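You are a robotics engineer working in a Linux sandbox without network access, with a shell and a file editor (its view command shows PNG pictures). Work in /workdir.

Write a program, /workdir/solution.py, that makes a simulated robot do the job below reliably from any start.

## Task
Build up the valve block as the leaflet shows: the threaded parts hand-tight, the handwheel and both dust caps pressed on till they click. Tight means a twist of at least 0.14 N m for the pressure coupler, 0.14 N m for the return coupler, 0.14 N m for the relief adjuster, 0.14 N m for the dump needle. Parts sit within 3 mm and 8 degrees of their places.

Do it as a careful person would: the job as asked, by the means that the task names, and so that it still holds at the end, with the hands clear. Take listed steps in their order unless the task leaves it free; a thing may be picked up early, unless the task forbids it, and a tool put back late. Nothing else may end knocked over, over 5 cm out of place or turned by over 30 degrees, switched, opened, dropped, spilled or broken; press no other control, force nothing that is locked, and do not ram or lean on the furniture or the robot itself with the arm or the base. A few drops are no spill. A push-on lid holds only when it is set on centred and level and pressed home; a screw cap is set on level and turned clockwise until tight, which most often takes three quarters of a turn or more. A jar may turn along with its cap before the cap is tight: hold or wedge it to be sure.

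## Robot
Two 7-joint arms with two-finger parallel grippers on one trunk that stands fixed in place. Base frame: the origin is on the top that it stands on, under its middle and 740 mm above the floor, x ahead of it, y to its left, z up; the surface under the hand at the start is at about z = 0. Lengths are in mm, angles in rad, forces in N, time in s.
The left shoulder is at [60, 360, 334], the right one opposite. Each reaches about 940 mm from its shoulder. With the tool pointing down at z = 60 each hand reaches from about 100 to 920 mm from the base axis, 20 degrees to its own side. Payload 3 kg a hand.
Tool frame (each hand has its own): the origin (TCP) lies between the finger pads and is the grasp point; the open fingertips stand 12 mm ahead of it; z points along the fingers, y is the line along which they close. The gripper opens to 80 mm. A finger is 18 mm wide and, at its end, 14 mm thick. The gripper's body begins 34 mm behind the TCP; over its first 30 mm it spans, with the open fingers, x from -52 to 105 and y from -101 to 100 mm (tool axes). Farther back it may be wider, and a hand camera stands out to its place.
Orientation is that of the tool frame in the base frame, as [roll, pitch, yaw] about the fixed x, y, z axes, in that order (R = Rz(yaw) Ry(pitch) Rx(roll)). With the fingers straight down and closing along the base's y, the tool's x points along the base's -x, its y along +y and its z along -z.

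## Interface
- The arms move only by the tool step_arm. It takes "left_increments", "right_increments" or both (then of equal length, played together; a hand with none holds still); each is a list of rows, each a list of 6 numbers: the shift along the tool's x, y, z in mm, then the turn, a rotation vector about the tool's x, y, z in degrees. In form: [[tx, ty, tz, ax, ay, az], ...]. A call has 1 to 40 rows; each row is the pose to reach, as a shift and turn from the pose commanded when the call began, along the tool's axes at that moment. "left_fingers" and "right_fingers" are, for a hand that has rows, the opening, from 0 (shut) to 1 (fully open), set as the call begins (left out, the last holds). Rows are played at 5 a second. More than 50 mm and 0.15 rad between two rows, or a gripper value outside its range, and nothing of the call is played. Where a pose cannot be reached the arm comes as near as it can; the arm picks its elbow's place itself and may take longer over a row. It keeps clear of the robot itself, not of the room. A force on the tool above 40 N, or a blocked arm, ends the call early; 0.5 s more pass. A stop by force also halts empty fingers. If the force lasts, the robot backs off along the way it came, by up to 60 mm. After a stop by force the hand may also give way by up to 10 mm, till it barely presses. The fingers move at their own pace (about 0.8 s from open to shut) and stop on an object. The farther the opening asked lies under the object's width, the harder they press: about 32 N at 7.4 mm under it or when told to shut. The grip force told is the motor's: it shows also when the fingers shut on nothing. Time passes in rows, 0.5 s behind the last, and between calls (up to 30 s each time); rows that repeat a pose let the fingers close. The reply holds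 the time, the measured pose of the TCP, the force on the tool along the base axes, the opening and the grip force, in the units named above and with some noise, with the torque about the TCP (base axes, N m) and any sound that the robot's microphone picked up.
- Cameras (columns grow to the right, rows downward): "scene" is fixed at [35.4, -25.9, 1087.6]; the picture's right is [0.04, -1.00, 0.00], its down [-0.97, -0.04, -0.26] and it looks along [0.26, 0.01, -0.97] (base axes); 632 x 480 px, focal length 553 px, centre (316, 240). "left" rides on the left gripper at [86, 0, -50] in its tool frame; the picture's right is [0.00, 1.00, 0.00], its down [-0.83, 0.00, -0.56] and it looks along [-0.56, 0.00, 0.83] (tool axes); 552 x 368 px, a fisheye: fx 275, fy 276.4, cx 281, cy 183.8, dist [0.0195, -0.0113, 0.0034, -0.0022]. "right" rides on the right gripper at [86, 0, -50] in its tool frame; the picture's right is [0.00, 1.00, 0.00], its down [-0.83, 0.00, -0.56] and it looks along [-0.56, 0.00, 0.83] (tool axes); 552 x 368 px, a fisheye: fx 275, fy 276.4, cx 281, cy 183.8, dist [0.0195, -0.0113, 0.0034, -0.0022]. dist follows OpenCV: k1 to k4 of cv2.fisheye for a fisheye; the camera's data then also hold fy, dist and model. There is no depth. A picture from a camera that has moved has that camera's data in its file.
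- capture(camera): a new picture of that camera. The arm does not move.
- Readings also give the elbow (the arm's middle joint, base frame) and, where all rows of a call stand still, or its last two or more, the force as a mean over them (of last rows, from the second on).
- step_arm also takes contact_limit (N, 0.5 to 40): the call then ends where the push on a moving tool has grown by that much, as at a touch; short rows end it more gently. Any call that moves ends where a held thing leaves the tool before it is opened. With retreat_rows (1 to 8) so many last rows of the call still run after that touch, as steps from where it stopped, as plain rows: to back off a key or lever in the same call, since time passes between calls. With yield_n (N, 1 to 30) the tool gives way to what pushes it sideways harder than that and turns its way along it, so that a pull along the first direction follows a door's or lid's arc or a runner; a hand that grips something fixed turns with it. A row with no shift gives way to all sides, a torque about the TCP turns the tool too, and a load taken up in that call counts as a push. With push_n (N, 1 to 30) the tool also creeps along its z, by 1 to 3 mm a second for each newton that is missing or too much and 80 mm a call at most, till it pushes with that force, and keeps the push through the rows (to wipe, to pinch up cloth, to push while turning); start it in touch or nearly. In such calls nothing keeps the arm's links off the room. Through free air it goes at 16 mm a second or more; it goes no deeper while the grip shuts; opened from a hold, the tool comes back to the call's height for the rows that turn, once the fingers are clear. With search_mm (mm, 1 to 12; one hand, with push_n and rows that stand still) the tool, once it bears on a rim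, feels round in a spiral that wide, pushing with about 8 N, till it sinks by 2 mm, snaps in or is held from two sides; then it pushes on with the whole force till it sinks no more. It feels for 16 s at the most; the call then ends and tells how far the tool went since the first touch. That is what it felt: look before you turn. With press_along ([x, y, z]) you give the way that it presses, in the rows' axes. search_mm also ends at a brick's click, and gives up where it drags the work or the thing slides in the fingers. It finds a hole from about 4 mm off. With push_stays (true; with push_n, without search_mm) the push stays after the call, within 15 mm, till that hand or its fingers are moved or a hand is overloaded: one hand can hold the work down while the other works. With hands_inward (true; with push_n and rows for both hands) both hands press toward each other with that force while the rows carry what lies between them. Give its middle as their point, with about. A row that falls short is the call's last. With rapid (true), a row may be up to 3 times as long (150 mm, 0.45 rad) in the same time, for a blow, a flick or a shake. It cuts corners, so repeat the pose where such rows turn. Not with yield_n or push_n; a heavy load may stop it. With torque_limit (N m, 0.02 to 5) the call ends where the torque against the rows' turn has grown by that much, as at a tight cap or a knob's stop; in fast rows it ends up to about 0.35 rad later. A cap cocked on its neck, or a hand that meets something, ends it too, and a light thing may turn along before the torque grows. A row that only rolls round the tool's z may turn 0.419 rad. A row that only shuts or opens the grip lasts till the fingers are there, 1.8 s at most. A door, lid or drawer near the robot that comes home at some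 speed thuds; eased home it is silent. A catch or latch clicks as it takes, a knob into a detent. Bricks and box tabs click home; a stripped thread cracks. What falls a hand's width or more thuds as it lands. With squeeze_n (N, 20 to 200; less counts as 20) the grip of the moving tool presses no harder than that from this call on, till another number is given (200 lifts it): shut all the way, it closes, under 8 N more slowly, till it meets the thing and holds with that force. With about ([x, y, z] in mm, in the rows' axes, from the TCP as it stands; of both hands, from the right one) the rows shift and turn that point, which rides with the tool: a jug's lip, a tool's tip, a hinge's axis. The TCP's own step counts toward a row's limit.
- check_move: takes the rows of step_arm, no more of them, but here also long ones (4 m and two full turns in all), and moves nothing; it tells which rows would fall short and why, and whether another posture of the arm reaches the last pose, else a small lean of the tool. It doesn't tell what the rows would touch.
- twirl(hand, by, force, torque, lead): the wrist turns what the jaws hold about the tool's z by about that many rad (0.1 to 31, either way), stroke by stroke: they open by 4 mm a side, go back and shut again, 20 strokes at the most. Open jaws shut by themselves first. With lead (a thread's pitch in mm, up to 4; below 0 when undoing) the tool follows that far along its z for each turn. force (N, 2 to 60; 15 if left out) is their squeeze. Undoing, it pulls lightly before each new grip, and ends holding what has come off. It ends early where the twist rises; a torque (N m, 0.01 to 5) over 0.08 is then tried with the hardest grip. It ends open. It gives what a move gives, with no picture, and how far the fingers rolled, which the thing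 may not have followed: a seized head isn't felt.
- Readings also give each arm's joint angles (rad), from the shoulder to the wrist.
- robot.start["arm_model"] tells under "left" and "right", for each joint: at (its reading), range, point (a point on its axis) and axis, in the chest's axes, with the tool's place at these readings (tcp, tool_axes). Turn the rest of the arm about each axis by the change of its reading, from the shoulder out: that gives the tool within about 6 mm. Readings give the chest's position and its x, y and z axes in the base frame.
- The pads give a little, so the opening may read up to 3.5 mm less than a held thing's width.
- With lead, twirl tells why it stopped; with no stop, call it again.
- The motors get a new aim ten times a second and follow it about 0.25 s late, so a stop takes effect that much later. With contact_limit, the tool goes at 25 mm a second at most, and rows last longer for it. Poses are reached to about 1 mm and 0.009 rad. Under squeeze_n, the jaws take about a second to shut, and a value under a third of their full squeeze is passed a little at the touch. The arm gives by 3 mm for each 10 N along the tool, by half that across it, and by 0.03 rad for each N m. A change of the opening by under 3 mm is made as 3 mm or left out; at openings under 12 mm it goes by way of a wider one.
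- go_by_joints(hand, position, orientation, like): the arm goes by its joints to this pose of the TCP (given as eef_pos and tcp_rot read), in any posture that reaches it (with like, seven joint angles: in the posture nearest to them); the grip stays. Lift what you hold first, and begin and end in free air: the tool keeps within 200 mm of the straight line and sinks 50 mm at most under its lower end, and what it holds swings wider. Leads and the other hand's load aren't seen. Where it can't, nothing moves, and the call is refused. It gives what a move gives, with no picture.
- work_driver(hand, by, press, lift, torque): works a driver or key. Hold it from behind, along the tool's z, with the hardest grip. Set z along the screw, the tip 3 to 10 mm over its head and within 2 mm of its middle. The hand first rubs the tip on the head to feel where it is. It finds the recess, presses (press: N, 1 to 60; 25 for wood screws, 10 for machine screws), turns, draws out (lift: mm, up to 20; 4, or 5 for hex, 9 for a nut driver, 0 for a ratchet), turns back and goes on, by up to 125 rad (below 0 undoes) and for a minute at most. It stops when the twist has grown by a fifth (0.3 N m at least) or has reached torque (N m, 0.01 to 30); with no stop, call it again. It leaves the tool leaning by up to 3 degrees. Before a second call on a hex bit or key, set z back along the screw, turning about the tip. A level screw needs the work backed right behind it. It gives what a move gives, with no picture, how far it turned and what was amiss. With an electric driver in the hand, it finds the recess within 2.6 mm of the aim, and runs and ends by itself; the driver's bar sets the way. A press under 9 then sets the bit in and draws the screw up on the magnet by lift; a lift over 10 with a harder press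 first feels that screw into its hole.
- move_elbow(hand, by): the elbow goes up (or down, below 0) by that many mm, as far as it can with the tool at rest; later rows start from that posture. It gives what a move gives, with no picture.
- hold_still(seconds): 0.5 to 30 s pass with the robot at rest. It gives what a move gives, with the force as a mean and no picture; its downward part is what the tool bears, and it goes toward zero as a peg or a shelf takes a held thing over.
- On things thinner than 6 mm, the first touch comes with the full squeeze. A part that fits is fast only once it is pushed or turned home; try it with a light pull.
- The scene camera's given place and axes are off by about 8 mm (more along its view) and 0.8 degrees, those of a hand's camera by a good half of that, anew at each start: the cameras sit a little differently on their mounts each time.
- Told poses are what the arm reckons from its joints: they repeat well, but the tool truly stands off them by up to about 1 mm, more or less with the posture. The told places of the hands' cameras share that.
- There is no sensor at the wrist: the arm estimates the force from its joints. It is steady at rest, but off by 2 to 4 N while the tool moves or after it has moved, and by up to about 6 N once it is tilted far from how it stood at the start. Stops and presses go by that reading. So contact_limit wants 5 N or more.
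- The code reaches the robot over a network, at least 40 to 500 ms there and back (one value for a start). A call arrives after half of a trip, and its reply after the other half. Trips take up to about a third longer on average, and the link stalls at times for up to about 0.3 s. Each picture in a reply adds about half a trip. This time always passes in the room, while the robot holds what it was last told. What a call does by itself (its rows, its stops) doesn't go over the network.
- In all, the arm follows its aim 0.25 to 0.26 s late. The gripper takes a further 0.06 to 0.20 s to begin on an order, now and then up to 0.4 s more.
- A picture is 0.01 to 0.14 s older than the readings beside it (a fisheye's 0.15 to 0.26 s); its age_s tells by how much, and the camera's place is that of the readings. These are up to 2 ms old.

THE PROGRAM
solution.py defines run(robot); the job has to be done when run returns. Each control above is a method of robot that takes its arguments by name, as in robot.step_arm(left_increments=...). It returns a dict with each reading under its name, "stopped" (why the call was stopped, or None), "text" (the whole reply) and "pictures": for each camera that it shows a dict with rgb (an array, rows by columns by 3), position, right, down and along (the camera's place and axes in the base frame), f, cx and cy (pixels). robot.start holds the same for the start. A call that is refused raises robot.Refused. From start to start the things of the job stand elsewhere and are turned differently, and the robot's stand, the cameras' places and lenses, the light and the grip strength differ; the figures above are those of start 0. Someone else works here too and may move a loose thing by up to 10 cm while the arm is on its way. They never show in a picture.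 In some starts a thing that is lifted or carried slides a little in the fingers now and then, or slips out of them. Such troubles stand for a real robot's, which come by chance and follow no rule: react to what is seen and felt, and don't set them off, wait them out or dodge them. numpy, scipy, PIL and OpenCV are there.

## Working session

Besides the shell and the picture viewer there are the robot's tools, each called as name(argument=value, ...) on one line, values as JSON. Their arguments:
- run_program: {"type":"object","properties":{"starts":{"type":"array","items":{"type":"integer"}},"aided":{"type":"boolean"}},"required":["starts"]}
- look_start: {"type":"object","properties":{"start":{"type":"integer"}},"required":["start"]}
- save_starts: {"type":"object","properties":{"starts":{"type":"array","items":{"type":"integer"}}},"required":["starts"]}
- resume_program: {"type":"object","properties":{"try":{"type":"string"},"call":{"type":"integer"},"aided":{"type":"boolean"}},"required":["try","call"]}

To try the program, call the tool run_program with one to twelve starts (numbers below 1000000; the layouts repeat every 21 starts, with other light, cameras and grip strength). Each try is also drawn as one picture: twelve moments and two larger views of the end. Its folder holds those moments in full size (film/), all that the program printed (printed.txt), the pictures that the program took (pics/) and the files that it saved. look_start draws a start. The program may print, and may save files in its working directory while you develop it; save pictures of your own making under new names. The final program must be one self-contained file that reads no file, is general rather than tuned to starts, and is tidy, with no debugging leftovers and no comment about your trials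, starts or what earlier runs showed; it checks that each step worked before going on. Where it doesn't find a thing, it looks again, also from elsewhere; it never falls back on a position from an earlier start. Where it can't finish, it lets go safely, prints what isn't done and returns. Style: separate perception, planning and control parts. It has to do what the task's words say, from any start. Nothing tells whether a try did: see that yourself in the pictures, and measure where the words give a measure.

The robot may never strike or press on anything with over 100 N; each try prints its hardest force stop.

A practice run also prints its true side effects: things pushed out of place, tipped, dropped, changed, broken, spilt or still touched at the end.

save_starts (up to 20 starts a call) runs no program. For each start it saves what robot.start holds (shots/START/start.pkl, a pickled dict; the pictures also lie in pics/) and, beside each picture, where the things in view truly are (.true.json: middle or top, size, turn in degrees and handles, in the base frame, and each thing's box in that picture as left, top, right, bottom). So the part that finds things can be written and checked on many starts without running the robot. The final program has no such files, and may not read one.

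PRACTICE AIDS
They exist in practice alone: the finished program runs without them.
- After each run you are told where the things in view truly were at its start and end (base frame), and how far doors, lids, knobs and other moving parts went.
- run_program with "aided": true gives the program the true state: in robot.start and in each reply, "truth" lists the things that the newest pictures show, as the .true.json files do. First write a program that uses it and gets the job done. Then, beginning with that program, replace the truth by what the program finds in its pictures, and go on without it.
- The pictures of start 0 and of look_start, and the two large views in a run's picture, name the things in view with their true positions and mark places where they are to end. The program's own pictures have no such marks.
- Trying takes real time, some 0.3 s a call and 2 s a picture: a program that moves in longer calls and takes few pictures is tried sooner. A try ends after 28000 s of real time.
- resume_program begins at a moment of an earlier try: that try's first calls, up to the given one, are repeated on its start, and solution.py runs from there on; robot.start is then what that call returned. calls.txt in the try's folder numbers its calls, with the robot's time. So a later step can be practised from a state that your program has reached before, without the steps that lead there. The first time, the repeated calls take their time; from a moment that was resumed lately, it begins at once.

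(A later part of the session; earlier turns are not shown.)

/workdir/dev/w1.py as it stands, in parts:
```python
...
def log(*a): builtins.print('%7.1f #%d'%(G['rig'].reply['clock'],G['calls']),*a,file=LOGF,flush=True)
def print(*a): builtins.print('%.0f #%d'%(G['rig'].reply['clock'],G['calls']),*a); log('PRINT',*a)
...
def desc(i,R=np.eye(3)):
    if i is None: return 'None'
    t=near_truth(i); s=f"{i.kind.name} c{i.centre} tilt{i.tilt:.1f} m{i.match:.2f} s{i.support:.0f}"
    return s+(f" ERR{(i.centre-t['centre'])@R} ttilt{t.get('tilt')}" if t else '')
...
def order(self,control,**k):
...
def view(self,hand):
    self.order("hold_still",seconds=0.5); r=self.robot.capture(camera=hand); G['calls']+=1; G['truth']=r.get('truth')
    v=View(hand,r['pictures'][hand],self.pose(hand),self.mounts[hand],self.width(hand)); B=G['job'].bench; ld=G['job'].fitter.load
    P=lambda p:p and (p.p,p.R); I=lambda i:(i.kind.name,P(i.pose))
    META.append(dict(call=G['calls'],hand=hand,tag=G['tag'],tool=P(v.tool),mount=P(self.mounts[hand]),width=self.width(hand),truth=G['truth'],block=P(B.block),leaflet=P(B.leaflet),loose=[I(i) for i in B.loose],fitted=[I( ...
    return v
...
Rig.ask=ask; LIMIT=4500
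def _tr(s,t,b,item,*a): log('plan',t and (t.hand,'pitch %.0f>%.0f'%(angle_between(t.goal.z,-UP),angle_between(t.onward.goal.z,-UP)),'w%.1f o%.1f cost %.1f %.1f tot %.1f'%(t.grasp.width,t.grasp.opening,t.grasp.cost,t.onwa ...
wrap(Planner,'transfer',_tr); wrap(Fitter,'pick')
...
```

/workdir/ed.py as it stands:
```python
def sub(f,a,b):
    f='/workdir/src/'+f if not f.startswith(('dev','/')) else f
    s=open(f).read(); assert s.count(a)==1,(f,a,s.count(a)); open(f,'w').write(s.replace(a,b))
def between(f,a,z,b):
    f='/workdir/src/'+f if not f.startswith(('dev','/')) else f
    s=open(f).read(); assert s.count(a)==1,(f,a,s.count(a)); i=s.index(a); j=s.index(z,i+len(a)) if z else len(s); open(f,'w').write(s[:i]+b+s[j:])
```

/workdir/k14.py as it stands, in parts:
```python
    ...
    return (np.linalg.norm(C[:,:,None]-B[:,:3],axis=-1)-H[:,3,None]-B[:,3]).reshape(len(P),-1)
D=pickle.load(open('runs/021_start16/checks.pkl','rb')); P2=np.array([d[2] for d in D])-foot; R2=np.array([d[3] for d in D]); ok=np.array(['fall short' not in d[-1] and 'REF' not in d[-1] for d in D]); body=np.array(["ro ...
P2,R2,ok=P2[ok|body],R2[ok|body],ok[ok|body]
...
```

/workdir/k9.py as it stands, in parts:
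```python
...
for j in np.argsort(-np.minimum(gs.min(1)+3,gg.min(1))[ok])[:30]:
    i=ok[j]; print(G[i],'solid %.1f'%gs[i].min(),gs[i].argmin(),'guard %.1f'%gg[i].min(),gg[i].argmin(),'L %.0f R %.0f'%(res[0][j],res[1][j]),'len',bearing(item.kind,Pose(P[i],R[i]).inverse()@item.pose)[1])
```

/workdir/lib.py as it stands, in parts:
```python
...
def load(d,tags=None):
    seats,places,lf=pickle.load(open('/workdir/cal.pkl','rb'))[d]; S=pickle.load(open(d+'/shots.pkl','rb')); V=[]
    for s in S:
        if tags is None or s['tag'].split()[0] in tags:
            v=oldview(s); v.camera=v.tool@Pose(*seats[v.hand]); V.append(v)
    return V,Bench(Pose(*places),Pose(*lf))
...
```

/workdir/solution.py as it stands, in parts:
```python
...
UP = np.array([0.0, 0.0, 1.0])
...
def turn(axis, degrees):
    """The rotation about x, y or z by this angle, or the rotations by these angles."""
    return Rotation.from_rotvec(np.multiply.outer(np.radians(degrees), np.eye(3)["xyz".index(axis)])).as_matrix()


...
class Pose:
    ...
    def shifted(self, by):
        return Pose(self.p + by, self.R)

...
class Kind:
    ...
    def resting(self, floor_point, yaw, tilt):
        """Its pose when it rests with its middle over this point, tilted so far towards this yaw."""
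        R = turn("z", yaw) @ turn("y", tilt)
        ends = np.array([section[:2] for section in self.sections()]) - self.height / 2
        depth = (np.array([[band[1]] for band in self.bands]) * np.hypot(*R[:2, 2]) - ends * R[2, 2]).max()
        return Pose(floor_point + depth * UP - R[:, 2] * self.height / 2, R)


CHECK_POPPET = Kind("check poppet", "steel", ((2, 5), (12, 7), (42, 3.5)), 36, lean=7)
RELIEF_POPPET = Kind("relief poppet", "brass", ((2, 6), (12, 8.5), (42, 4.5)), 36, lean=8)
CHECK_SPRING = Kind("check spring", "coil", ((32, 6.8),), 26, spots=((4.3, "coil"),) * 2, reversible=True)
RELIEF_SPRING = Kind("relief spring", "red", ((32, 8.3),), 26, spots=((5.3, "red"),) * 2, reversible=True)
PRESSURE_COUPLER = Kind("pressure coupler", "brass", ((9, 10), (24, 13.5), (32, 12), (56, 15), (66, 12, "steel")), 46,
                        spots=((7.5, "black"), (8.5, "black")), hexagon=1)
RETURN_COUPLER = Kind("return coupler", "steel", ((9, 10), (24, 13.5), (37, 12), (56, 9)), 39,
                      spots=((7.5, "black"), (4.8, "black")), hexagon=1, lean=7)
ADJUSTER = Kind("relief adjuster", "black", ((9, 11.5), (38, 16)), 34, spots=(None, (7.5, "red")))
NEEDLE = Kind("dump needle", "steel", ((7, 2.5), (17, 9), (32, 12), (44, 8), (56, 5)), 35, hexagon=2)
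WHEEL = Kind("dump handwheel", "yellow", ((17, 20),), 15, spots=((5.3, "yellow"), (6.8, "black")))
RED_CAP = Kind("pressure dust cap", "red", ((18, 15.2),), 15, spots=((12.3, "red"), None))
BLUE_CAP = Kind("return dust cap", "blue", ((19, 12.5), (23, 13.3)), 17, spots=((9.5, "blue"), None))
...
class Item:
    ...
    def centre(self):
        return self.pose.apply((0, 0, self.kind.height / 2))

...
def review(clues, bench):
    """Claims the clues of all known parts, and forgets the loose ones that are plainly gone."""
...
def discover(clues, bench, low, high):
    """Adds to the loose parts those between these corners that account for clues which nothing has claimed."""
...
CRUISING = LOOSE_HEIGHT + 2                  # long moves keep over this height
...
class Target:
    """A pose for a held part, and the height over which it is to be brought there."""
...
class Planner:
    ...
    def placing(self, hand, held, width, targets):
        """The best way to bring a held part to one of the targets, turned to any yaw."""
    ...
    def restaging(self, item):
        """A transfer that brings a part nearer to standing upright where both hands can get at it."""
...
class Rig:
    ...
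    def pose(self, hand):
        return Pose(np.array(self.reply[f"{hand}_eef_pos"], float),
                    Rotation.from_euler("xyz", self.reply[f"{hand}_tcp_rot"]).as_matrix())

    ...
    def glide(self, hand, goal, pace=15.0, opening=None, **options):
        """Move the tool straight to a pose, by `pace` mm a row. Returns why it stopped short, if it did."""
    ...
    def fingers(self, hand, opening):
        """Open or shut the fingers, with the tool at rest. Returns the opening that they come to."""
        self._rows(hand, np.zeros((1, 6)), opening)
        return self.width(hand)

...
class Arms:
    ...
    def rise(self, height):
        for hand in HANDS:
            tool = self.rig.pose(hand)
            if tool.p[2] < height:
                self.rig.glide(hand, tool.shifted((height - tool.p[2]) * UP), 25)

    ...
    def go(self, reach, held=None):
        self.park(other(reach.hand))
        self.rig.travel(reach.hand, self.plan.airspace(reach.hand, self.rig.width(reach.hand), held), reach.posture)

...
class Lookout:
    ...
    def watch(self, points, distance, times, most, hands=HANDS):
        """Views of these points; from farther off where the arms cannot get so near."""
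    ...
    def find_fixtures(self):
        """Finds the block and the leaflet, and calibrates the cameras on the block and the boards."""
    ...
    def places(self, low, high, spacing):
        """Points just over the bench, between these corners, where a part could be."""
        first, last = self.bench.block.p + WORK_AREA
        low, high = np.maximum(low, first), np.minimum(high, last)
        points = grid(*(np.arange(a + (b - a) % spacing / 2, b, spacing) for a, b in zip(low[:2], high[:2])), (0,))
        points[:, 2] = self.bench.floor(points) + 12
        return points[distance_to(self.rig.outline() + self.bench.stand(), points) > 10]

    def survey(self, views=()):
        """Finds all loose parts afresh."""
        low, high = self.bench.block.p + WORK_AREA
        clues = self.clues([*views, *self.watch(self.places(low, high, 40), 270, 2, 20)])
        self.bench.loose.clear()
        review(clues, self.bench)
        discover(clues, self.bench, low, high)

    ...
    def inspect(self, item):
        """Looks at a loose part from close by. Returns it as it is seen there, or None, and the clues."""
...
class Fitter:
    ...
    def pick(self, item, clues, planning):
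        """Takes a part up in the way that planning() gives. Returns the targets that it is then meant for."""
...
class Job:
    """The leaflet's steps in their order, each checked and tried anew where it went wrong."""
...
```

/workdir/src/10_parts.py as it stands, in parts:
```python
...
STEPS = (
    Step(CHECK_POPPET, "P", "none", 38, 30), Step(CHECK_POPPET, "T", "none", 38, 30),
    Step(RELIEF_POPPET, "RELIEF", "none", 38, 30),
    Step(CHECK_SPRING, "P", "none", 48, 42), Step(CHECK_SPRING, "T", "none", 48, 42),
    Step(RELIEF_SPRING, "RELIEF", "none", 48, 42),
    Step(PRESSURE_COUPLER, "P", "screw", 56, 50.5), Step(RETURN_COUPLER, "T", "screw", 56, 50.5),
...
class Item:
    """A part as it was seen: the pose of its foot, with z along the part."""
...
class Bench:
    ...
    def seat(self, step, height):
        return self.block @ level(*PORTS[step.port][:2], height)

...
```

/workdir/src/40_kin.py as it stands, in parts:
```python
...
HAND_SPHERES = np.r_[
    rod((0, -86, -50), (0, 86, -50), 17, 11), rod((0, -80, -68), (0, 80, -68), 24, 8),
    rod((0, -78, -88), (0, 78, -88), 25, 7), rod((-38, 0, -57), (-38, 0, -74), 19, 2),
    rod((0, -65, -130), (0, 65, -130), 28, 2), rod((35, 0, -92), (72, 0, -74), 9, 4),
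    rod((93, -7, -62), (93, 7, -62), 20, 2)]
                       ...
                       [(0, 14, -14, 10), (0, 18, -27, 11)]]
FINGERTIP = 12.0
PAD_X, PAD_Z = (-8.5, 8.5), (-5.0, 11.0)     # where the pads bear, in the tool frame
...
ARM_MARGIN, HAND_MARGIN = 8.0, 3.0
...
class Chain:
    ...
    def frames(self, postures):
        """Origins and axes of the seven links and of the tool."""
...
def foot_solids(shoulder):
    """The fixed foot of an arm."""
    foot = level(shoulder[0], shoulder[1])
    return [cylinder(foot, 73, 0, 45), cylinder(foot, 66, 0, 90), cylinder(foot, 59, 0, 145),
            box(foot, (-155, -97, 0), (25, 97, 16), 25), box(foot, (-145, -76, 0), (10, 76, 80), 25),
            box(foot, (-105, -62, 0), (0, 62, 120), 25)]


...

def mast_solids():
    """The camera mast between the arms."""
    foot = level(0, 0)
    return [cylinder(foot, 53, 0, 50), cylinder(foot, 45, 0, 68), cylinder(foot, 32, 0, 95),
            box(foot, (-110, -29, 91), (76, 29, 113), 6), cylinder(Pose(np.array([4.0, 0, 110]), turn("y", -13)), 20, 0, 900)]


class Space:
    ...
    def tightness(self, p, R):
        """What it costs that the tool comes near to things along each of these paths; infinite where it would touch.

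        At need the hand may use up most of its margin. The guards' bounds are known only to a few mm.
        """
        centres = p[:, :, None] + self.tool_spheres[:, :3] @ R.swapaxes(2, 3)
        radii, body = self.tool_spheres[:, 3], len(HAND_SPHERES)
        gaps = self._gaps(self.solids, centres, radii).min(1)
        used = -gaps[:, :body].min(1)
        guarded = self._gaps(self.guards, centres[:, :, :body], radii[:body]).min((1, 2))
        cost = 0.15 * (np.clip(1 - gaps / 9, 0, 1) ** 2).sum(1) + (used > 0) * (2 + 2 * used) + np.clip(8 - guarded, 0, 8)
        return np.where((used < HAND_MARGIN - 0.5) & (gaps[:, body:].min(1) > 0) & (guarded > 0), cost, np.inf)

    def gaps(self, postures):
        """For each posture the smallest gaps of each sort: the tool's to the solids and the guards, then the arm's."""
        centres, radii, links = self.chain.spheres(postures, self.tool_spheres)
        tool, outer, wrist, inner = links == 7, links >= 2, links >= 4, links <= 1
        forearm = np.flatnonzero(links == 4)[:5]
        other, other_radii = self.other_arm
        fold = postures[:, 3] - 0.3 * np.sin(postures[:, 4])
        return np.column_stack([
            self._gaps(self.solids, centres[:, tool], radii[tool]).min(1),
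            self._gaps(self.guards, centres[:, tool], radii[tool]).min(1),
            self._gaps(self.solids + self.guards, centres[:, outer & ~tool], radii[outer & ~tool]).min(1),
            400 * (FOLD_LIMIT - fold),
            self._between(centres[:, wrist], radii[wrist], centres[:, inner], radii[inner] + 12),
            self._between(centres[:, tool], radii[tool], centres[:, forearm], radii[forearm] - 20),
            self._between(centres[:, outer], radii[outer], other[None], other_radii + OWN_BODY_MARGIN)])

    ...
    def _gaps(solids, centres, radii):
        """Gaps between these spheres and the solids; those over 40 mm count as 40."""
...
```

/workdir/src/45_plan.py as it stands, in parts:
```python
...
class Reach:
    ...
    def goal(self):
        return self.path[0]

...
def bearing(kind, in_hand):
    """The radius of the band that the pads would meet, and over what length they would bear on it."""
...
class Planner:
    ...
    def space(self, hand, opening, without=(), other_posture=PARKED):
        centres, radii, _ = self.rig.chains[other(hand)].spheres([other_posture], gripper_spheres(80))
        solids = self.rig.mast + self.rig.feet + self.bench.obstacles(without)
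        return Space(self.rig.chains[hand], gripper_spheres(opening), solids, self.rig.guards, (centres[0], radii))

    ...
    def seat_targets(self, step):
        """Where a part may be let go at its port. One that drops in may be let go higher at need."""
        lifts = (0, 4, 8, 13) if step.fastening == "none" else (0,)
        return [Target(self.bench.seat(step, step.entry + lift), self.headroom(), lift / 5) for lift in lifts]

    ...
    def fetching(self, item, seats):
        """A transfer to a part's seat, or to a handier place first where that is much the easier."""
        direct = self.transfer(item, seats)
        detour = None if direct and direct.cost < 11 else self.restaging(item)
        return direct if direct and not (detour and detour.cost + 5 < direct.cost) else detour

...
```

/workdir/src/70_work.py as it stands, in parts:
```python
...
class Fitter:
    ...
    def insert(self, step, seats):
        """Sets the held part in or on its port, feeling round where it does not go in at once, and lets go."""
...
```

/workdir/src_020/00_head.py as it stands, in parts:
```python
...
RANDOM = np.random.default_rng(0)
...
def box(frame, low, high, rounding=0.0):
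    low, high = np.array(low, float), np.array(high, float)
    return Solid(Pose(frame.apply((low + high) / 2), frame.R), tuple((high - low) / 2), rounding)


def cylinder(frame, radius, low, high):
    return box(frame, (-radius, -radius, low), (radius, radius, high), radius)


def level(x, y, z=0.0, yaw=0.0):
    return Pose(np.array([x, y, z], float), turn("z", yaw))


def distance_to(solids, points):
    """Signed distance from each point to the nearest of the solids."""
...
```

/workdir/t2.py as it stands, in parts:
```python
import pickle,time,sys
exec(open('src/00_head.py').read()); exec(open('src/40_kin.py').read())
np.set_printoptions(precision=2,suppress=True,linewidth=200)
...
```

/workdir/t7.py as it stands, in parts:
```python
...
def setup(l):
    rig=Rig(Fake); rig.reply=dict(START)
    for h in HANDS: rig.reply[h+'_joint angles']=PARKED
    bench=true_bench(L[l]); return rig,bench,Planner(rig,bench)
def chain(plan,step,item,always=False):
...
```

```bash
cd /workdir && cat > k15.py <<'E'
from t7 import *
rows=pickle.load(open('k11.pkl','rb'))
rows=[r for r in rows if r[7]<17]
foot=np.array([60,-360,0.])
P=np.array([r[10] for r in rows]); R=np.array([r[11] for r in rows]); AZ=np.array([r[1] for r in rows])
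D=pickle.load(open('runs/021_start16/checks.pkl','rb')); P2=np.array([d[2] for d in D]); R2=np.array([d[3] for d in D]); ok=np.array(['fall short' not in d[-1] and 'REF' not in d[-1] for d in D]); body=np.array(["robot's body" in d[-1] for d in D])
P2,R2,ok=P2[ok|body],R2[ok|body],ok[ok|body]
def gap(x,P,R):
    H=x[:4*NH].reshape(-1,4); H=np.r_[H,H*(1,-1,1,1)]; a,b,lo,hi=x[4*NH:]
    G=[box(level(60+a,-360+b),(-152,-82,lo),(82,82,100),82),cylinder(level(60+a,-360+b),82,lo,hi)]
    return distance_to(G,P[:,None]+H[:,:3]@R.swapaxes(1,2))-H[:,3]
best=None
for trial in range(8):
    H0=np.array([(99,12,-52,16),(0,83,-45,32),(0,85,-70,30),(-23,6,-55,45),(0,70,-130,30)],float); NH=len(H0)
    x0=np.r_[H0.ravel(),6,6,50,160]; x=x0+RANDOM.normal(0,3,len(x0))*(trial>0)
    def res(x):
        g2=gap(x,P2,R2).min(1); return np.r_[gap(x,P,R).min(1),np.where(ok,np.minimum(g2,0),np.maximum(g2,0)),0.3*(x-x0)]
    r=least_squares(res,x,loss='soft_l1',f_scale=1,max_nfev=50)
    if best is None or r.cost<best.cost: best=r
    print(round(r.cost),end=' ')
x=best.x.round(); g=gap(x,P,R); print(); print(x.reshape(-1,4)); print(np.percentile(g.min(1),[1,5,25,50,75,95,99]))
for k in range(NH):
    s=g.argmin(1)%NH==k
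    if s.any(): print(k,s.sum(),np.percentile(g.min(1)[s],[5,50,95]))
gg=gap(x,P2,R2).min(1)
for a in range(-8,12,2): s=(gg>=a)&(gg<a+2); print(a,s.sum(),ok[s].sum())
E
OMP_NUM_THREADS=1 python k15.py
```

```text
485 485 493 493 489 486 493 486 
[[  99.   10.  -56.   17.]
 [   0.   82.  -42.   33.]
 [  -7.   85.  -71.   31.]
 [ -24.    6.  -55.   44.]
 [ -16.   80. -131.   25.]
 [   6.    6.   52.  157.]]
[-5.71 -1.86 -0.39  0.42  1.27  3.34  6.68]
0 303 [-1.2   0.47  3.07]
1 138 [-1.8   0.26  4.1 ]
2 36 [-5.91  0.62  2.98]
3 95 [-1.19  0.57  2.56]
4 29 [-12.21   0.69   4.  ]
-8 66 0
-6 46 0
-4 53 0
-2 26 13
0 40 39
2 24 23
4 18 18
6 7 7
8 4 4
10 0 0
```

```bash
cd /workdir && cat > /tmp/e.py <<'E'
import sys; sys.path.insert(0,'/workdir')
from ed import *
sub('40_kin.py','''FINGERTIP = 12.0''','''GUARDED_SPHERES = np.array([                 # the hand as the robot reckons it, to keep it off the arms' feet
    (x, side * y, z, radius) for side in (-1, 1) for x, y, z, radius in
    ((99, 10, -56, 17), (0, 82, -42, 33), (-7, 85, -71, 31), (-24, 6, -55, 44), (-16, 80, -131, 25))], float)
FINGERTIP = 12.0''')
between('40_kin.py','''    foot = level(shoulder[0], shoulder[1])
    return [box(foot, (-165''','''

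def mast_solids''','''    foot = level(shoulder[0] + 6, shoulder[1] + 6)
    return [box(foot, (-152, -82, 52), (82, 82, 100), 82), cylinder(foot, 82, 52, 157)]
''')
between('40_kin.py','''        At need the hand may use up most''','''    def gaps(self''','''        At need the hand may use up most of its margin.
        """
        centres = p[:, :, None] + self.tool_spheres[:, :3] @ R.swapaxes(2, 3)
        gaps, body = self._gaps(self.solids, centres, self.tool_spheres[:, 3]).min(1), len(HAND_SPHERES)
        used, guarded = -gaps[:, :body].min(1), self._guard_gaps(p, R).min(1)
        cost = 0.15 * (np.clip(1 - gaps / 9, 0, 1) ** 2).sum(1) + (used > 0) * (2 + 2 * used) + np.clip(5 - guarded, 0, 5)
        return np.where((used < HAND_MARGIN - 0.5) & (gaps[:, body:].min(1) > 0) & (guarded > 0), cost, np.inf)

    def _guard_gaps(self, p, R):
        centres = p[..., None, :] + GUARDED_SPHERES[:, :3] @ R.swapaxes(-1, -2)
        return self._gaps(self.guards, centres, GUARDED_SPHERES[:, 3]).min(-1)

''')
sub('40_kin.py','''            self._gaps(self.guards, centres[:, tool], radii[tool]).min(1),
''','''            self._guard_gaps(*(frames[:, 7] for frames in self.chain.frames(postures))),
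''')
E
python /tmp/e.py; cat > t21.py <<'E'
from t7 import *
l=int(sys.argv[1]); rig,bench,plan=setup(l)
step=[s for s in STEPS if s.kind.name==sys.argv[2]][0]
for s in STEPS[:STEPS.index(step)]:
    bench.loose.remove([i for i in bench.loose if i.kind is s.kind][0]); bench.fitted.append(Item(s.kind,bench.seat(s,s.home)))
bench.loose.remove([i for i in bench.loose if i.kind is step.kind][0])
for xy in eval(sys.argv[3]):
    it=Item(step.kind,level(*xy)); bench.loose.append(it); t=time.time()
    r=plan.fetching(it,plan.seat_targets(step))
    if r:
        held=r.grasp.held(r.goal); print(xy,r.hand,'z',r.goal.z,'x',r.goal.R[:,0],'open',round(r.grasp.opening),'cost %.1f %.1f'%(r.grasp.cost,r.cost),'guard %.1f'%plan.space(r.hand,80)._guard_gaps(r.goal.p,r.goal.R),r.goal.p,'len',bearing(it.kind,held.pose)[1],'%.0fs'%(time.time()-t))
    else: print(xy,None,'%.0fs'%(time.time()-t))
    bench.loose.remove(it)
E
OMP_NUM_THREADS=1 python t21.py 16 "pressure dust cap" "[(184,-352),(184,-352),(184,-352),(153,-287),(153,-287),(170,-320),(175,-400),(200,-350)]"
```

```text
(184, -352) left z [-0.25 -0.17 -0.95] x [ 0.79  0.53 -0.3 ] open 80 cost 11.1 21.6 guard 0.8 [ 201.14 -367.37   17.22] len 11 14s
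(184, -352) left z [-0.23 -0.16 -0.96] x [ 0.79  0.54 -0.28] open 80 cost 10.0 21.1 guard 0.3 [ 201.4  -367.08   14.89] len 13 14s
(184, -352) left z [-0.28 -0.17 -0.95] x [ 0.8   0.5  -0.33] open 80 cost 13.3 21.9 guard 1.8 [ 200.62 -367.91   21.05] len 7 14s
(153, -287) right z [-0.71 -0.42 -0.56] x [-0.49 -0.29  0.83] open 80 cost 14.6 19.5 guard 3.7 [ 141.63 -267.82   23.  ] len 5 18s
(153, -287) right z [-0.15 -0.85 -0.5 ] x [-0.09 -0.5   0.86] open 51 cost 10.5 20.8 guard 5.6 [ 153.54 -284.03   23.82] len 6 15s
(170, -320) None 13s
(175, -400) right z [-0.7   0.42 -0.59] x [-0.5   0.3   0.81] open 51 cost 7.1 10.3 guard 7.6 [ 176.76 -401.05   20.16] len 10 3s
(200, -350) left z [-0.28  0.01 -0.96] x [ 0.96 -0.02 -0.28] open 51 cost 3.0 8.2 guard 5.8 [ 205.76 -350.11   14.87] len 13 4s
```

```bash
cd /workdir && for d in runs/018* runs/019* runs/020* runs/022*; do grep -B3 -A400 "PRINT.*slipped" $d/log.txt | awk -v d=$d '/!!.*slipped/{p=$0} /PRINT.*slipped/{print d, substr(p,1,130); w=1} /inspect/&&w{print "     ->",substr($0,1,130); w=0}'; done; python - <<'E'
import pickle
M=pickle.load(open('/workdir/runs/022_start2/meta.pkl','rb')); print(M[60]['truth'][0])
E
```

```text
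runs/018_start0   251.3 #179   !! go_by_joints left the part slipped out of the fingers [451.7 158.3 129.9] [0.4, 0.08, 0.08, 2.59, -0.11, 0.48, -
     ->   278.7 #203 inspect check poppet c[497.3 185.5   6. ] tilt97.0 m0.46 s743 ERR[ 0.3 -0.5  0. ] ttilt97
runs/020_start1   494.2 #246   !! step_arm left the part slipped out of the fingers [112.8 -53.  117.9] [1.0, 0.15, 0.43, 2.49, -0.05, 0.77, -2.98
     ->   540.5 #271 inspect relief poppet c[156.8 -54.6   7.4] tilt98.0 m0.62 s1147 ERR[ 0.8 -0.6  0.4] ttilt98
runs/020_start1  1876.3 #888   !! step_arm right the part slipped out of the fingers [400.  -23.9 119.8] [-0.32, 0.39, 1.03, 2.44, -0.64, 0.59, -1
     ->  1923.1 #914 inspect return coupler c[426.4  19.3  13. ] tilt97.0 m0.48 s2085 ERR[0.4 0.3 0. ] ttilt96
runs/020_start1  2222.4 #1022   !! go_by_joints right the part slipped out of the fingers [ 418.  -225.6  143.5] [-0.17, -0.05, 0.59, 2.66, -0.29,
     ->  2264.8 #1047 inspect relief adjuster c[ 376.8 -193.2   16. ] tilt90.0 m0.48 s1763 ERR[ 1.8  3.8 -8. ] ttilt137
runs/020_start17   318.4 #184   !! step_arm left the part slipped out of the fingers [333.1 308.3 117.8] [-0.88, -0.22, 1.15, 2.81, 0.24, 0.89, -3.
     ->   375.0 #217 inspect check poppet c[379.5 298.3   6. ] tilt97.0 m0.46 s724 ERR[0.5 0.3 0. ] ttilt97
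runs/020_start20   861.2 #432   !! step_arm left the part slipped out of the fingers [ 234.3 -265.3   89.9] [1.35, 0.63, -0.06, 1.82, 0.05, 0.69, -
     ->   900.3 #455 inspect pressure coupler c[ 231.9 -266.5   33. ] tilt0.0 m0.59 s2905 ERR[-0.1  0.5  0. ] ttilt0
runs/022_start2   848.5 #468   !! step_arm left the part slipped out of the fingers [ 327.7 -243.3  103.5] [0.64, 0.74, 0.58, 1.75, -0.53, 0.82, -
     ->   904.1 #498 inspect pressure coupler c[ 328.1 -240.5   33. ] tilt0.0 m0.70 s2838 ERR[0.1 0.5 0. ] ttilt0
runs/022_start2   921.8 #509   !! step_arm right the part slipped out of the fingers [ 327.9 -240.4  126. ] [-0.55, -0.63, 1.28, 2.97, 1.08, 0.69,
     ->   958.6 #534 inspect pressure coupler c[ 370.3 -256.    15. ] tilt90.0 m0.58 s3304 ERR[1.3 0.  0. ] ttilt90
runs/022_start6   812.7 #427   !! step_arm right the part slipped out of the fingers [ 393.  -102.1  124.6] [1.08, 0.05, -0.41, 2.66, 0.05, 0.43, 
     ->   851.0 #452 inspect pressure coupler c[ 398.2 -133.3   15. ] tilt90.0 m0.62 s3535 ERR[ 0.2 -0.3  0. ] ttilt90
{'name': 'check poppet', 'centre': [318.0, 84.0, 51.0], 'size': [14.0, 14.0, 42.0], 'yaw': 114.0, 'tilt': 0, 'foot_top_z': [30.0, 72.0]}grep: runs/019_start20/log.txt: No such file or directory
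grep: runs/019_start5/log.txt: No such file or directory
grep: runs/019_start9/log.txt: No such file or directory
```

```bash
cd /workdir && cat > dev/e14.py <<'E'

# drop test: every part is picked and let fall, then looked at from close by
def build(self):
    rig,bench,plan,look,fit=self.rig,self.bench,self.plan,self.lookout,self.fitter
    self.arms.rise(350); look.survey(look.find_fixtures()); rnd=np.random.default_rng(int(abs(bench.block.p[1])*7)%1000)
    def truths(kind):
        return [t for t in G['truth'] if t['name']==kind.name]
    for kind in [RED_CAP,BLUE_CAP,WHEEL,ADJUSTER,RED_CAP,BLUE_CAP,WHEEL,ADJUSTER,PRESSURE_COUPLER,RETURN_COUPLER,NEEDLE,RELIEF_SPRING,CHECK_SPRING,RELIEF_POPPET,CHECK_POPPET]:
        log('=====',kind.name)
        try:
            item=max((i for i in bench.loose if i.kind is kind),key=lambda i:i.match,default=None)
            if not item or not item.stands: continue
            item,clues=look.inspect(item)
            if not item: continue
            targets=fit.pick(item,clues,lambda:plan.restaging(item)); ld=fit.load; h=ld.hand
            if item.centre[0]<230 or rnd.random()<0.6:
                spot=bench.block.p+(rnd.uniform(-90,110),rnd.uniform(-330,330),0)
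                T=[Target(Pose(spot+95*UP,turn('z',rnd.uniform(0,360))@turn('y',rnd.uniform(0,25))),CRUISING,0)]
                r=plan.placing(h,ld.part,ld.width,T)
                if r: self.arms.go(r,ld.part)
            T=rig.pose(h); rig.glide(h,T.shifted(np.r_[rnd.uniform(-40,40,2),15]),15,opening=ld.width+6); fit.load=None
            rig.order('hold_still',seconds=2); rig.fingers(h,80); rig.view(h)
            tr=rig.robot.capture(camera='scene')['truth']+G['truth']; ts=[t for t in tr if t['name']==kind.name]
            if not ts: log('unseen'); continue
            t=min(ts,key=lambda t:np.linalg.norm(np.array(t['centre'])-T.p)); log('DROPPED',t)
            c=np.array(t['centre']); G['tag']='/drop '+kind.name
            views=look.watch(np.r_[look.places(c-45,c+45,30),[c+20*UP]*5],160,2,2)+look.watch(look.places(c-120,c+120,30),230,3,3); G['tag']=''
            cl=look.clues(views); review(cl,bench); discover(cl,bench,c-60,c+60); log('FOUND',[desc(i) for i in bench.loose if np.linalg.norm(i.centre-c)<60])
            if abs(t['tilt'])>5: bench.loose[:]=[i for i in bench.loose if np.linalg.norm(i.centre-c)>25]+[Item(kind,kind.resting(c*(1,1,0),0,90))]
        except Trouble as e:
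            print(kind.name,e); fit.load=None
Job.build=build
E
cat src/*.py dev/w1.py dev/e14.py > solution.py
```

```text
(no output)
```

run_program(starts=[37,3,5,11,18,15], aided=true)

```text
start 37: the program ran to its end; ended at 1103 s after 699 calls; force stops 0; side effects: none; picture: runs/024_start37/film.png
truly, at the start (base frame, mm): check poppet middle [401.0, 44.0, 21.0], turned -133.0 degrees; check spring middle [432.0, 193.0, 16.0], turned 18.0 degrees; check poppet middle [196.0, 42.0, 21.0], turned 179.0 degrees; check spring middle [180.0, -42.0, 16.0], turned 124.0 degrees; relief poppet middle [407.0, -35.0, 21.0], turned 46.0 degrees; relief spring middle [322.0, -188.0, 26.0], turned -51.0 degrees; pressure coupler middle [153.0, -159.0, 33.0], turned -153.0 degrees; return coupler middle [313.0, -495.0, 28.0], turned 32.0 degrees; relief adjuster middle [415.0, -359.0, 19.0], turned -70.0 degrees; dump needle middle [174.0, -271.0, 28.0], turned 19.0 degrees; pressure dust cap middle [184.0, -352.0, 9.0], turned 31.0 degrees; return dust cap middle [200.0, -435.0, 12.0], turned 16.0 degrees; dump handwheel middle [293.0, 403.0, 9.0], turned 57.0 degrees; leaflet middle [552.0, -82.0, 133.0], turned -92.0 degrees; poppet board middle [290.0, 155.0, 10.0], turned -90.0 degrees; coupler board middle [290.0, -315.0, 12.0], turned -90.0 degrees
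truly, at the end (base frame, mm): check poppet middle [424.0, 55.0, 6.0], turned -50.0 degrees; check spring middle [414.0, -49.0, 7.0], turned 104.0 degrees; check poppet middle [196.0, 42.0, 21.0], turned 179.0 degrees; check spring middle [180.0, -42.0, 16.0], turned 124.0 degrees; relief poppet middle [406.0, -35.0, 21.0], turned 45.0 degrees; relief spring middle [304.0, -322.0, 32.0], turned 27.0 degrees; pressure coupler middle [321.0, 213.0, 34.0], turned -1.0 degrees; return coupler middle [276.0, -473.0, 13.0], turned 128.0 degrees; relief adjuster middle [398.0, 121.0, 19.0], turned -37.0 degrees; dump needle middle [256.0, -352.0, 34.0], turned -116.0 degrees; pressure dust cap middle [184.0, -352.0, 9.0], turned 31.0 degrees; return dust cap middle [350.0, -228.0, 13.0], turned -97.0 degrees; dump handwheel middle [391.0, 404.0, 9.0], turned 56.0 degrees
215 #140 pressure dust cap found no room for the hand at its work
520 #304 pressure dust cap found no room for the hand at its work
1103 #670 Not done: check poppet at P, check poppet at T, relief poppet at RELIEF, check spring at P, check spring at T, relief spring at RELIEF, pressure coupler at P, return coupler at T, relief adjuster at RELIEF, dump needle at DUMP, dump handwheel at DUMP, pressure dust cap at P, return dust cap at T.
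1103 #670 cpu 160 mem 319

start 3: the program ran to its end; ended at 1171 s after 707 calls; force stops 0; side effects: vb female was dropped, not set down; vb adjuster was dropped, not set down; vb needle was dropped, not set down; vb male was dropped, not set down; picture: runs/024_start3/film.png
truly, at the start (base frame, mm): check poppet middle [284.0, 235.0, 21.0], turned 29.0 degrees; check spring middle [294.0, 183.0, 16.0], turned 27.0 degrees; check poppet middle [335.0, 217.0, 21.0], turned 87.0 degrees; check spring middle [131.0, 2.0, 16.0], turned -128.0 degrees; relief poppet middle [234.0, 233.0, 21.0], turned 120.0 degrees; relief spring middle [184.0, 37.0, 16.0], turned 58.0 degrees; pressure coupler middle [150.0, -224.0, 33.0], turned -22.0 degrees; return coupler middle [192.0, -439.0, 28.0], turned 120.0 degrees; relief adjuster middle [158.0, -101.0, 19.0], turned -24.0 degrees; dump needle middle [189.0, -540.0, 28.0], turned -138.0 degrees; pressure dust cap middle [245.0, -594.0, 9.0], turned 62.0 degrees; return dust cap middle [418.0, -401.0, 12.0], turned 145.0 degrees; dump handwheel middle [418.0, 40.0, 9.0], turned -44.0 degrees; leaflet middle [584.0, -285.0, 133.0], turned -91.0 degrees; coupler board middle [290.0, -415.0, 12.0], turned -90.0 degrees
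truly, at the end (base frame, mm): check poppet middle [284.0, 235.0, 21.0], turned 29.0 degrees; check spring middle [311.0, -411.0, 31.0], turned 74.0 degrees; check poppet middle [359.0, 240.0, 6.0], turned 142.0 degrees; check spring middle [122.0, 14.0, 16.0], turned -76.0 degrees; relief poppet middle [332.0, -311.0, 7.0], turned 64.0 degrees; relief spring middle [113.0, -6.0, 8.0], turned -92.0 degrees; pressure coupler middle [294.0, 150.0, 28.0], turned -172.0 degrees; return coupler middle [465.0, -98.0, 13.0], turned 79.0 degrees; relief adjuster middle [478.0, -60.0, 16.0], turned -72.0 degrees; dump needle middle [239.0, 183.0, 12.0], turned -1.0 degrees; pressure dust cap middle [302.0, 80.0, 29.0], turned 136.0 degrees; return dust cap middle [249.0, -427.0, 36.0], turned 4.0 degrees; dump handwheel middle [343.0, -182.0, 80.0], turned 156.0 degrees
1171 #686 Not done: check poppet at P, check poppet at T, relief poppet at RELIEF, check spring at P, check spring at T, relief spring at RELIEF, pressure coupler at P, return coupler at T, relief adjuster at RELIEF, dump needle at DUMP, dump handwheel at DUMP, pressure dust cap at P, return dust cap at T.
1171 #686 cpu 135 mem 321

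start 5: the program ran to its end; ended at 1012 s after 705 calls; force stops 0; side effects: none; picture: runs/024_start5/film.png
truly, at the start (base frame, mm): check poppet middle [416.0, 322.0, 21.0], turned -71.0 degrees; check spring middle [226.0, 599.0, 16.0], turned -149.0 degrees; check poppet middle [398.0, 250.0, 21.0], turned 13.0 degrees; check spring middle [425.0, 477.0, 16.0], turned 29.0 degrees; relief poppet middle [310.0, 642.0, 21.0], turned 139.0 degrees; relief spring middle [198.0, 366.0, 16.0], turned 137.0 degrees; pressure coupler middle [254.0, 121.0, 43.0], turned -164.0 degrees; return coupler middle [325.0, -217.0, 28.0], turned 42.0 degrees; relief adjuster middle [391.0, -191.0, 19.0], turned -66.0 degrees; dump needle middle [126.0, -173.0, 28.0], turned 139.0 degrees; pressure dust cap middle [109.0, 173.0, 9.0], turned 4.0 degrees; return dust cap middle [437.0, 16.0, 12.0], turned 136.0 degrees; dump handwheel middle [231.0, 663.0, 9.0], turned 148.0 degrees; leaflet middle [593.0, 297.0, 133.0], turned -88.0 degrees; poppet board middle [290.0, 455.0, 10.0], turned -90.0 degrees; coupler board middle [290.0, -15.0, 12.0], turned -90.0 degrees
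truly, at the end (base frame, mm): check poppet middle [416.0, 322.0, 21.0], turned -71.0 degrees; check spring middle [226.0, 599.0, 16.0], turned -149.0 degrees; check poppet middle [401.0, 219.0, 6.0], turned 0.0 degrees; check spring middle [391.0, 475.0, 7.0], turned 86.0 degrees; relief poppet middle [349.0, 658.0, 7.0], turned 125.0 degrees; relief spring middle [314.0, 152.0, 68.0], turned 92.0 degrees; pressure coupler middle [239.0, 87.0, 15.0], turned -79.0 degrees; return coupler middle [346.0, -307.0, 13.0], turned 132.0 degrees; relief adjuster middle [330.0, -202.0, 19.0], turned 50.0 degrees; dump needle middle [139.0, -111.0, 12.0], turned -141.0 degrees; pressure dust cap middle [342.0, -168.0, 9.0], turned -173.0 degrees; return dust cap middle [32.0, -152.0, 13.0], turned 55.0 degrees; dump handwheel middle [251.0, 484.0, 29.0], turned -170.0 degrees
410 #275 relief adjuster the part slipped out of the fingers
1012 #678 Not done: check poppet at P, check poppet at T, relief poppet at RELIEF, check spring at P, check spring at T, relief spring at RELIEF, pressure coupler at P, return coupler at T, relief adjuster at RELIEF, dump needle at DUMP, dump handwheel at DUMP, pressure dust cap at P, return dust cap at T.
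1012 #678 cpu 112 mem 283

start 11: the program ran to its end; ended at 1427 s after 843 calls; force stops 0; side effects: vb male was dropped, not set down; vb adjuster was dropped, not set down; vb female was dropped, not set down; picture: runs/024_start11/film.png
truly, at the start (base frame, mm): check poppet middle [247.0, 387.0, 21.0], turned 168.0 degrees; check spring middle [264.0, 126.0, 26.0], turned 0.0 degrees; check poppet middle [355.0, 67.0, 31.0], turned -93.0 degrees; check spring middle [185.0, 198.0, 16.0], turned -150.0 degrees; relief poppet middle [66.0, 115.0, 21.0], turned 14.0 degrees; relief spring middle [176.0, 242.0, 16.0], turned 133.0 degrees; pressure coupler middle [193.0, -80.0, 33.0], turned -134.0 degrees; return coupler middle [400.0, 50.0, 28.0], turned -10.0 degrees; relief adjuster middle [179.0, 33.0, 19.0], turned 121.0 degrees; dump needle middle [243.0, -348.0, 28.0], turned -163.0 degrees; pressure dust cap middle [57.0, -85.0, 9.0], turned -168.0 degrees; return dust cap middle [376.0, -424.0, 12.0], turned 57.0 degrees; dump handwheel middle [393.0, 289.0, 9.0], turned -57.0 degrees; leaflet middle [565.0, 71.0, 133.0], turned -89.0 degrees; poppet board middle [290.0, 255.0, 10.0], turned -90.0 degrees
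truly, at the end (base frame, mm): check poppet middle [393.0, 327.0, 6.0], turned 8.0 degrees; check spring middle [264.0, 126.0, 26.0], turned 0.0 degrees; check poppet middle [355.0, 67.0, 31.0], turned -93.0 degrees; check spring middle [293.0, -316.0, 16.0], turned -111.0 degrees; relief poppet middle [450.0, -110.0, 7.0], turned 130.0 degrees; relief spring middle [306.0, 159.0, 8.0], turned -101.0 degrees; pressure coupler middle [133.0, -241.0, 15.0], turned 47.0 degrees; return coupler middle [240.0, -181.0, 52.0], turned -88.0 degrees; relief adjuster middle [291.0, -206.0, 40.0], turned -90.0 degrees; dump needle middle [264.0, -348.0, 12.0], turned -76.0 degrees; pressure dust cap middle [385.0, 403.0, 9.0], turned -158.0 degrees; return dust cap middle [339.0, -36.0, 72.0], turned 174.0 degrees; dump handwheel middle [417.0, 299.0, 9.0], turned -61.0 degrees
1427 #812 Not done: check poppet at P, check poppet at T, relief poppet at RELIEF, check spring at P, check spring at T, relief spring at RELIEF, pressure coupler at P, return coupler at T, relief adjuster at RELIEF, dump needle at DUMP, dump handwheel at DUMP, pressure dust cap at P, return dust cap at T.
1427 #812 cpu 168 mem 321

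start 18: the program ran to its end; ended at 1292 s after 821 calls; force stops 1, the hardest at 40 N; side effects: vb adjuster was dropped, not set down; vb female was dropped, not set down; vb needle was dropped, not set down; picture: runs/024_start18/film.png
truly, at the start (base frame, mm): check poppet middle [298.0, 436.0, 21.0], turned 163.0 degrees; check spring middle [132.0, 214.0, 16.0], turned 106.0 degrees; check poppet middle [356.0, 21.0, 31.0], turned -169.0 degrees; check spring middle [144.0, -33.0, 16.0], turned 115.0 degrees; relief poppet middle [175.0, 154.0, 21.0], turned -68.0 degrees; relief spring middle [348.0, 131.0, 26.0], turned -157.0 degrees; pressure coupler middle [419.0, -153.0, 33.0], turned 159.0 degrees; return coupler middle [330.0, -377.0, 28.0], turned 155.0 degrees; relief adjuster middle [207.0, -369.0, 19.0], turned -155.0 degrees; dump needle middle [259.0, -423.0, 28.0], turned -65.0 degrees; pressure dust cap middle [124.0, -187.0, 9.0], turned -89.0 degrees; return dust cap middle [425.0, -84.0, 12.0], turned 8.0 degrees; dump handwheel middle [390.0, 293.0, 9.0], turned -150.0 degrees; leaflet middle [597.0, 74.0, 133.0], turned -81.0 degrees; coupler board middle [290.0, -215.0, 12.0], turned -90.0 degrees; poppet board middle [290.0, 255.0, 10.0], turned -90.0 degrees
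truly, at the end (base frame, mm): check poppet middle [336.0, 405.0, 6.0], turned -159.0 degrees; check spring middle [132.0, 214.0, 16.0], turned 106.0 degrees; check poppet middle [356.0, 21.0, 31.0], turned -169.0 degrees; check spring middle [156.0, -38.0, 16.0], turned 115.0 degrees; relief poppet middle [413.0, 367.0, 7.0], turned 154.0 degrees; relief spring middle [348.0, 131.0, 26.0], turned -157.0 degrees; pressure coupler middle [397.0, 132.0, 15.0], turned 44.0 degrees; return coupler middle [286.0, -330.0, 13.0], turned -89.0 degrees; relief adjuster middle [429.0, -506.0, 16.0], turned -65.0 degrees; dump needle middle [369.0, 254.0, 12.0], turned 37.0 degrees; pressure dust cap middle [213.0, -404.0, 9.0], turned -67.0 degrees; return dust cap middle [415.0, -66.0, 12.0], turned 12.0 degrees; dump handwheel middle [422.0, 296.0, 9.0], turned -150.0 degrees
1292 #789 Not done: check poppet at P, check poppet at T, relief poppet at RELIEF, check spring at P, check spring at T, relief spring at RELIEF, pressure coupler at P, return coupler at T, relief adjuster at RELIEF, dump needle at DUMP, dump handwheel at DUMP, pressure dust cap at P, return dust cap at T.
1292 #789 cpu 135 mem 324

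start 15: the program ran to its end; ended at 1269 s after 628 calls; force stops 0; side effects: none; picture: runs/024_start15/film.png
truly, at the start (base frame, mm): check poppet middle [383.0, 13.0, 21.0], turned 19.0 degrees; check spring middle [403.0, -60.0, 16.0], turned -22.0 degrees; check poppet middle [405.0, -170.0, 21.0], turned -167.0 degrees; check spring middle [319.0, -65.0, 26.0], turned -99.0 degrees; relief poppet middle [414.0, -21.0, 21.0], turned 172.0 degrees; relief spring middle [426.0, 108.0, 16.0], turned -106.0 degrees; pressure coupler middle [256.0, -545.0, 33.0], turned 91.0 degrees; return coupler middle [150.0, -190.0, 13.0], turned -71.0 degrees; relief adjuster middle [408.0, -290.0, 19.0], turned 52.0 degrees; dump needle middle [202.0, -608.0, 28.0], turned 111.0 degrees; pressure dust cap middle [174.0, -280.0, 9.0], turned -47.0 degrees; return dust cap middle [396.0, -376.0, 12.0], turned -167.0 degrees; dump handwheel middle [381.0, 199.0, 9.0], turned -65.0 degrees; leaflet middle [586.0, -145.0, 133.0], turned -102.0 degrees; coupler board middle [290.0, -415.0, 12.0], turned -90.0 degrees; poppet board middle [290.0, 55.0, 10.0], turned -90.0 degrees
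truly, at the end (base frame, mm): check poppet middle [383.0, 13.0, 21.0], turned 19.0 degrees; check spring middle [102.0, -146.0, 7.0], turned -88.0 degrees; check poppet middle [436.0, -178.0, 6.0], turned -85.0 degrees; check spring middle [319.0, -65.0, 26.0], turned -99.0 degrees; relief poppet middle [172.0, -143.0, 7.0], turned -47.0 degrees; relief spring middle [258.0, 41.0, 28.0], turned -87.0 degrees; pressure coupler middle [253.0, -6.0, 34.0], turned -168.0 degrees; return coupler middle [150.0, -190.0, 13.0], turned -72.0 degrees; relief adjuster middle [166.0, -290.0, 16.0], turned 106.0 degrees; dump needle middle [194.0, -574.0, 12.0], turned -123.0 degrees; pressure dust cap middle [451.0, -4.0, 15.0], turned 163.0 degrees; return dust cap middle [428.0, -459.0, 12.0], turned 179.0 degrees; dump handwheel middle [404.0, 204.0, 9.0], turned -65.0 degrees
410 #200 return dust cap the return dust cap is no longer where it was
1269 #618 Not done: check poppet at P, check poppet at T, relief poppet at RELIEF, check spring at P, check spring at T, relief spring at RELIEF, pressure coupler at P, return coupler at T, relief adjuster at RELIEF, dump needle at DUMP, dump handwheel at DUMP, pressure dust cap at P, return dust cap at T.
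1269 #618 cpu 108 mem 333
```

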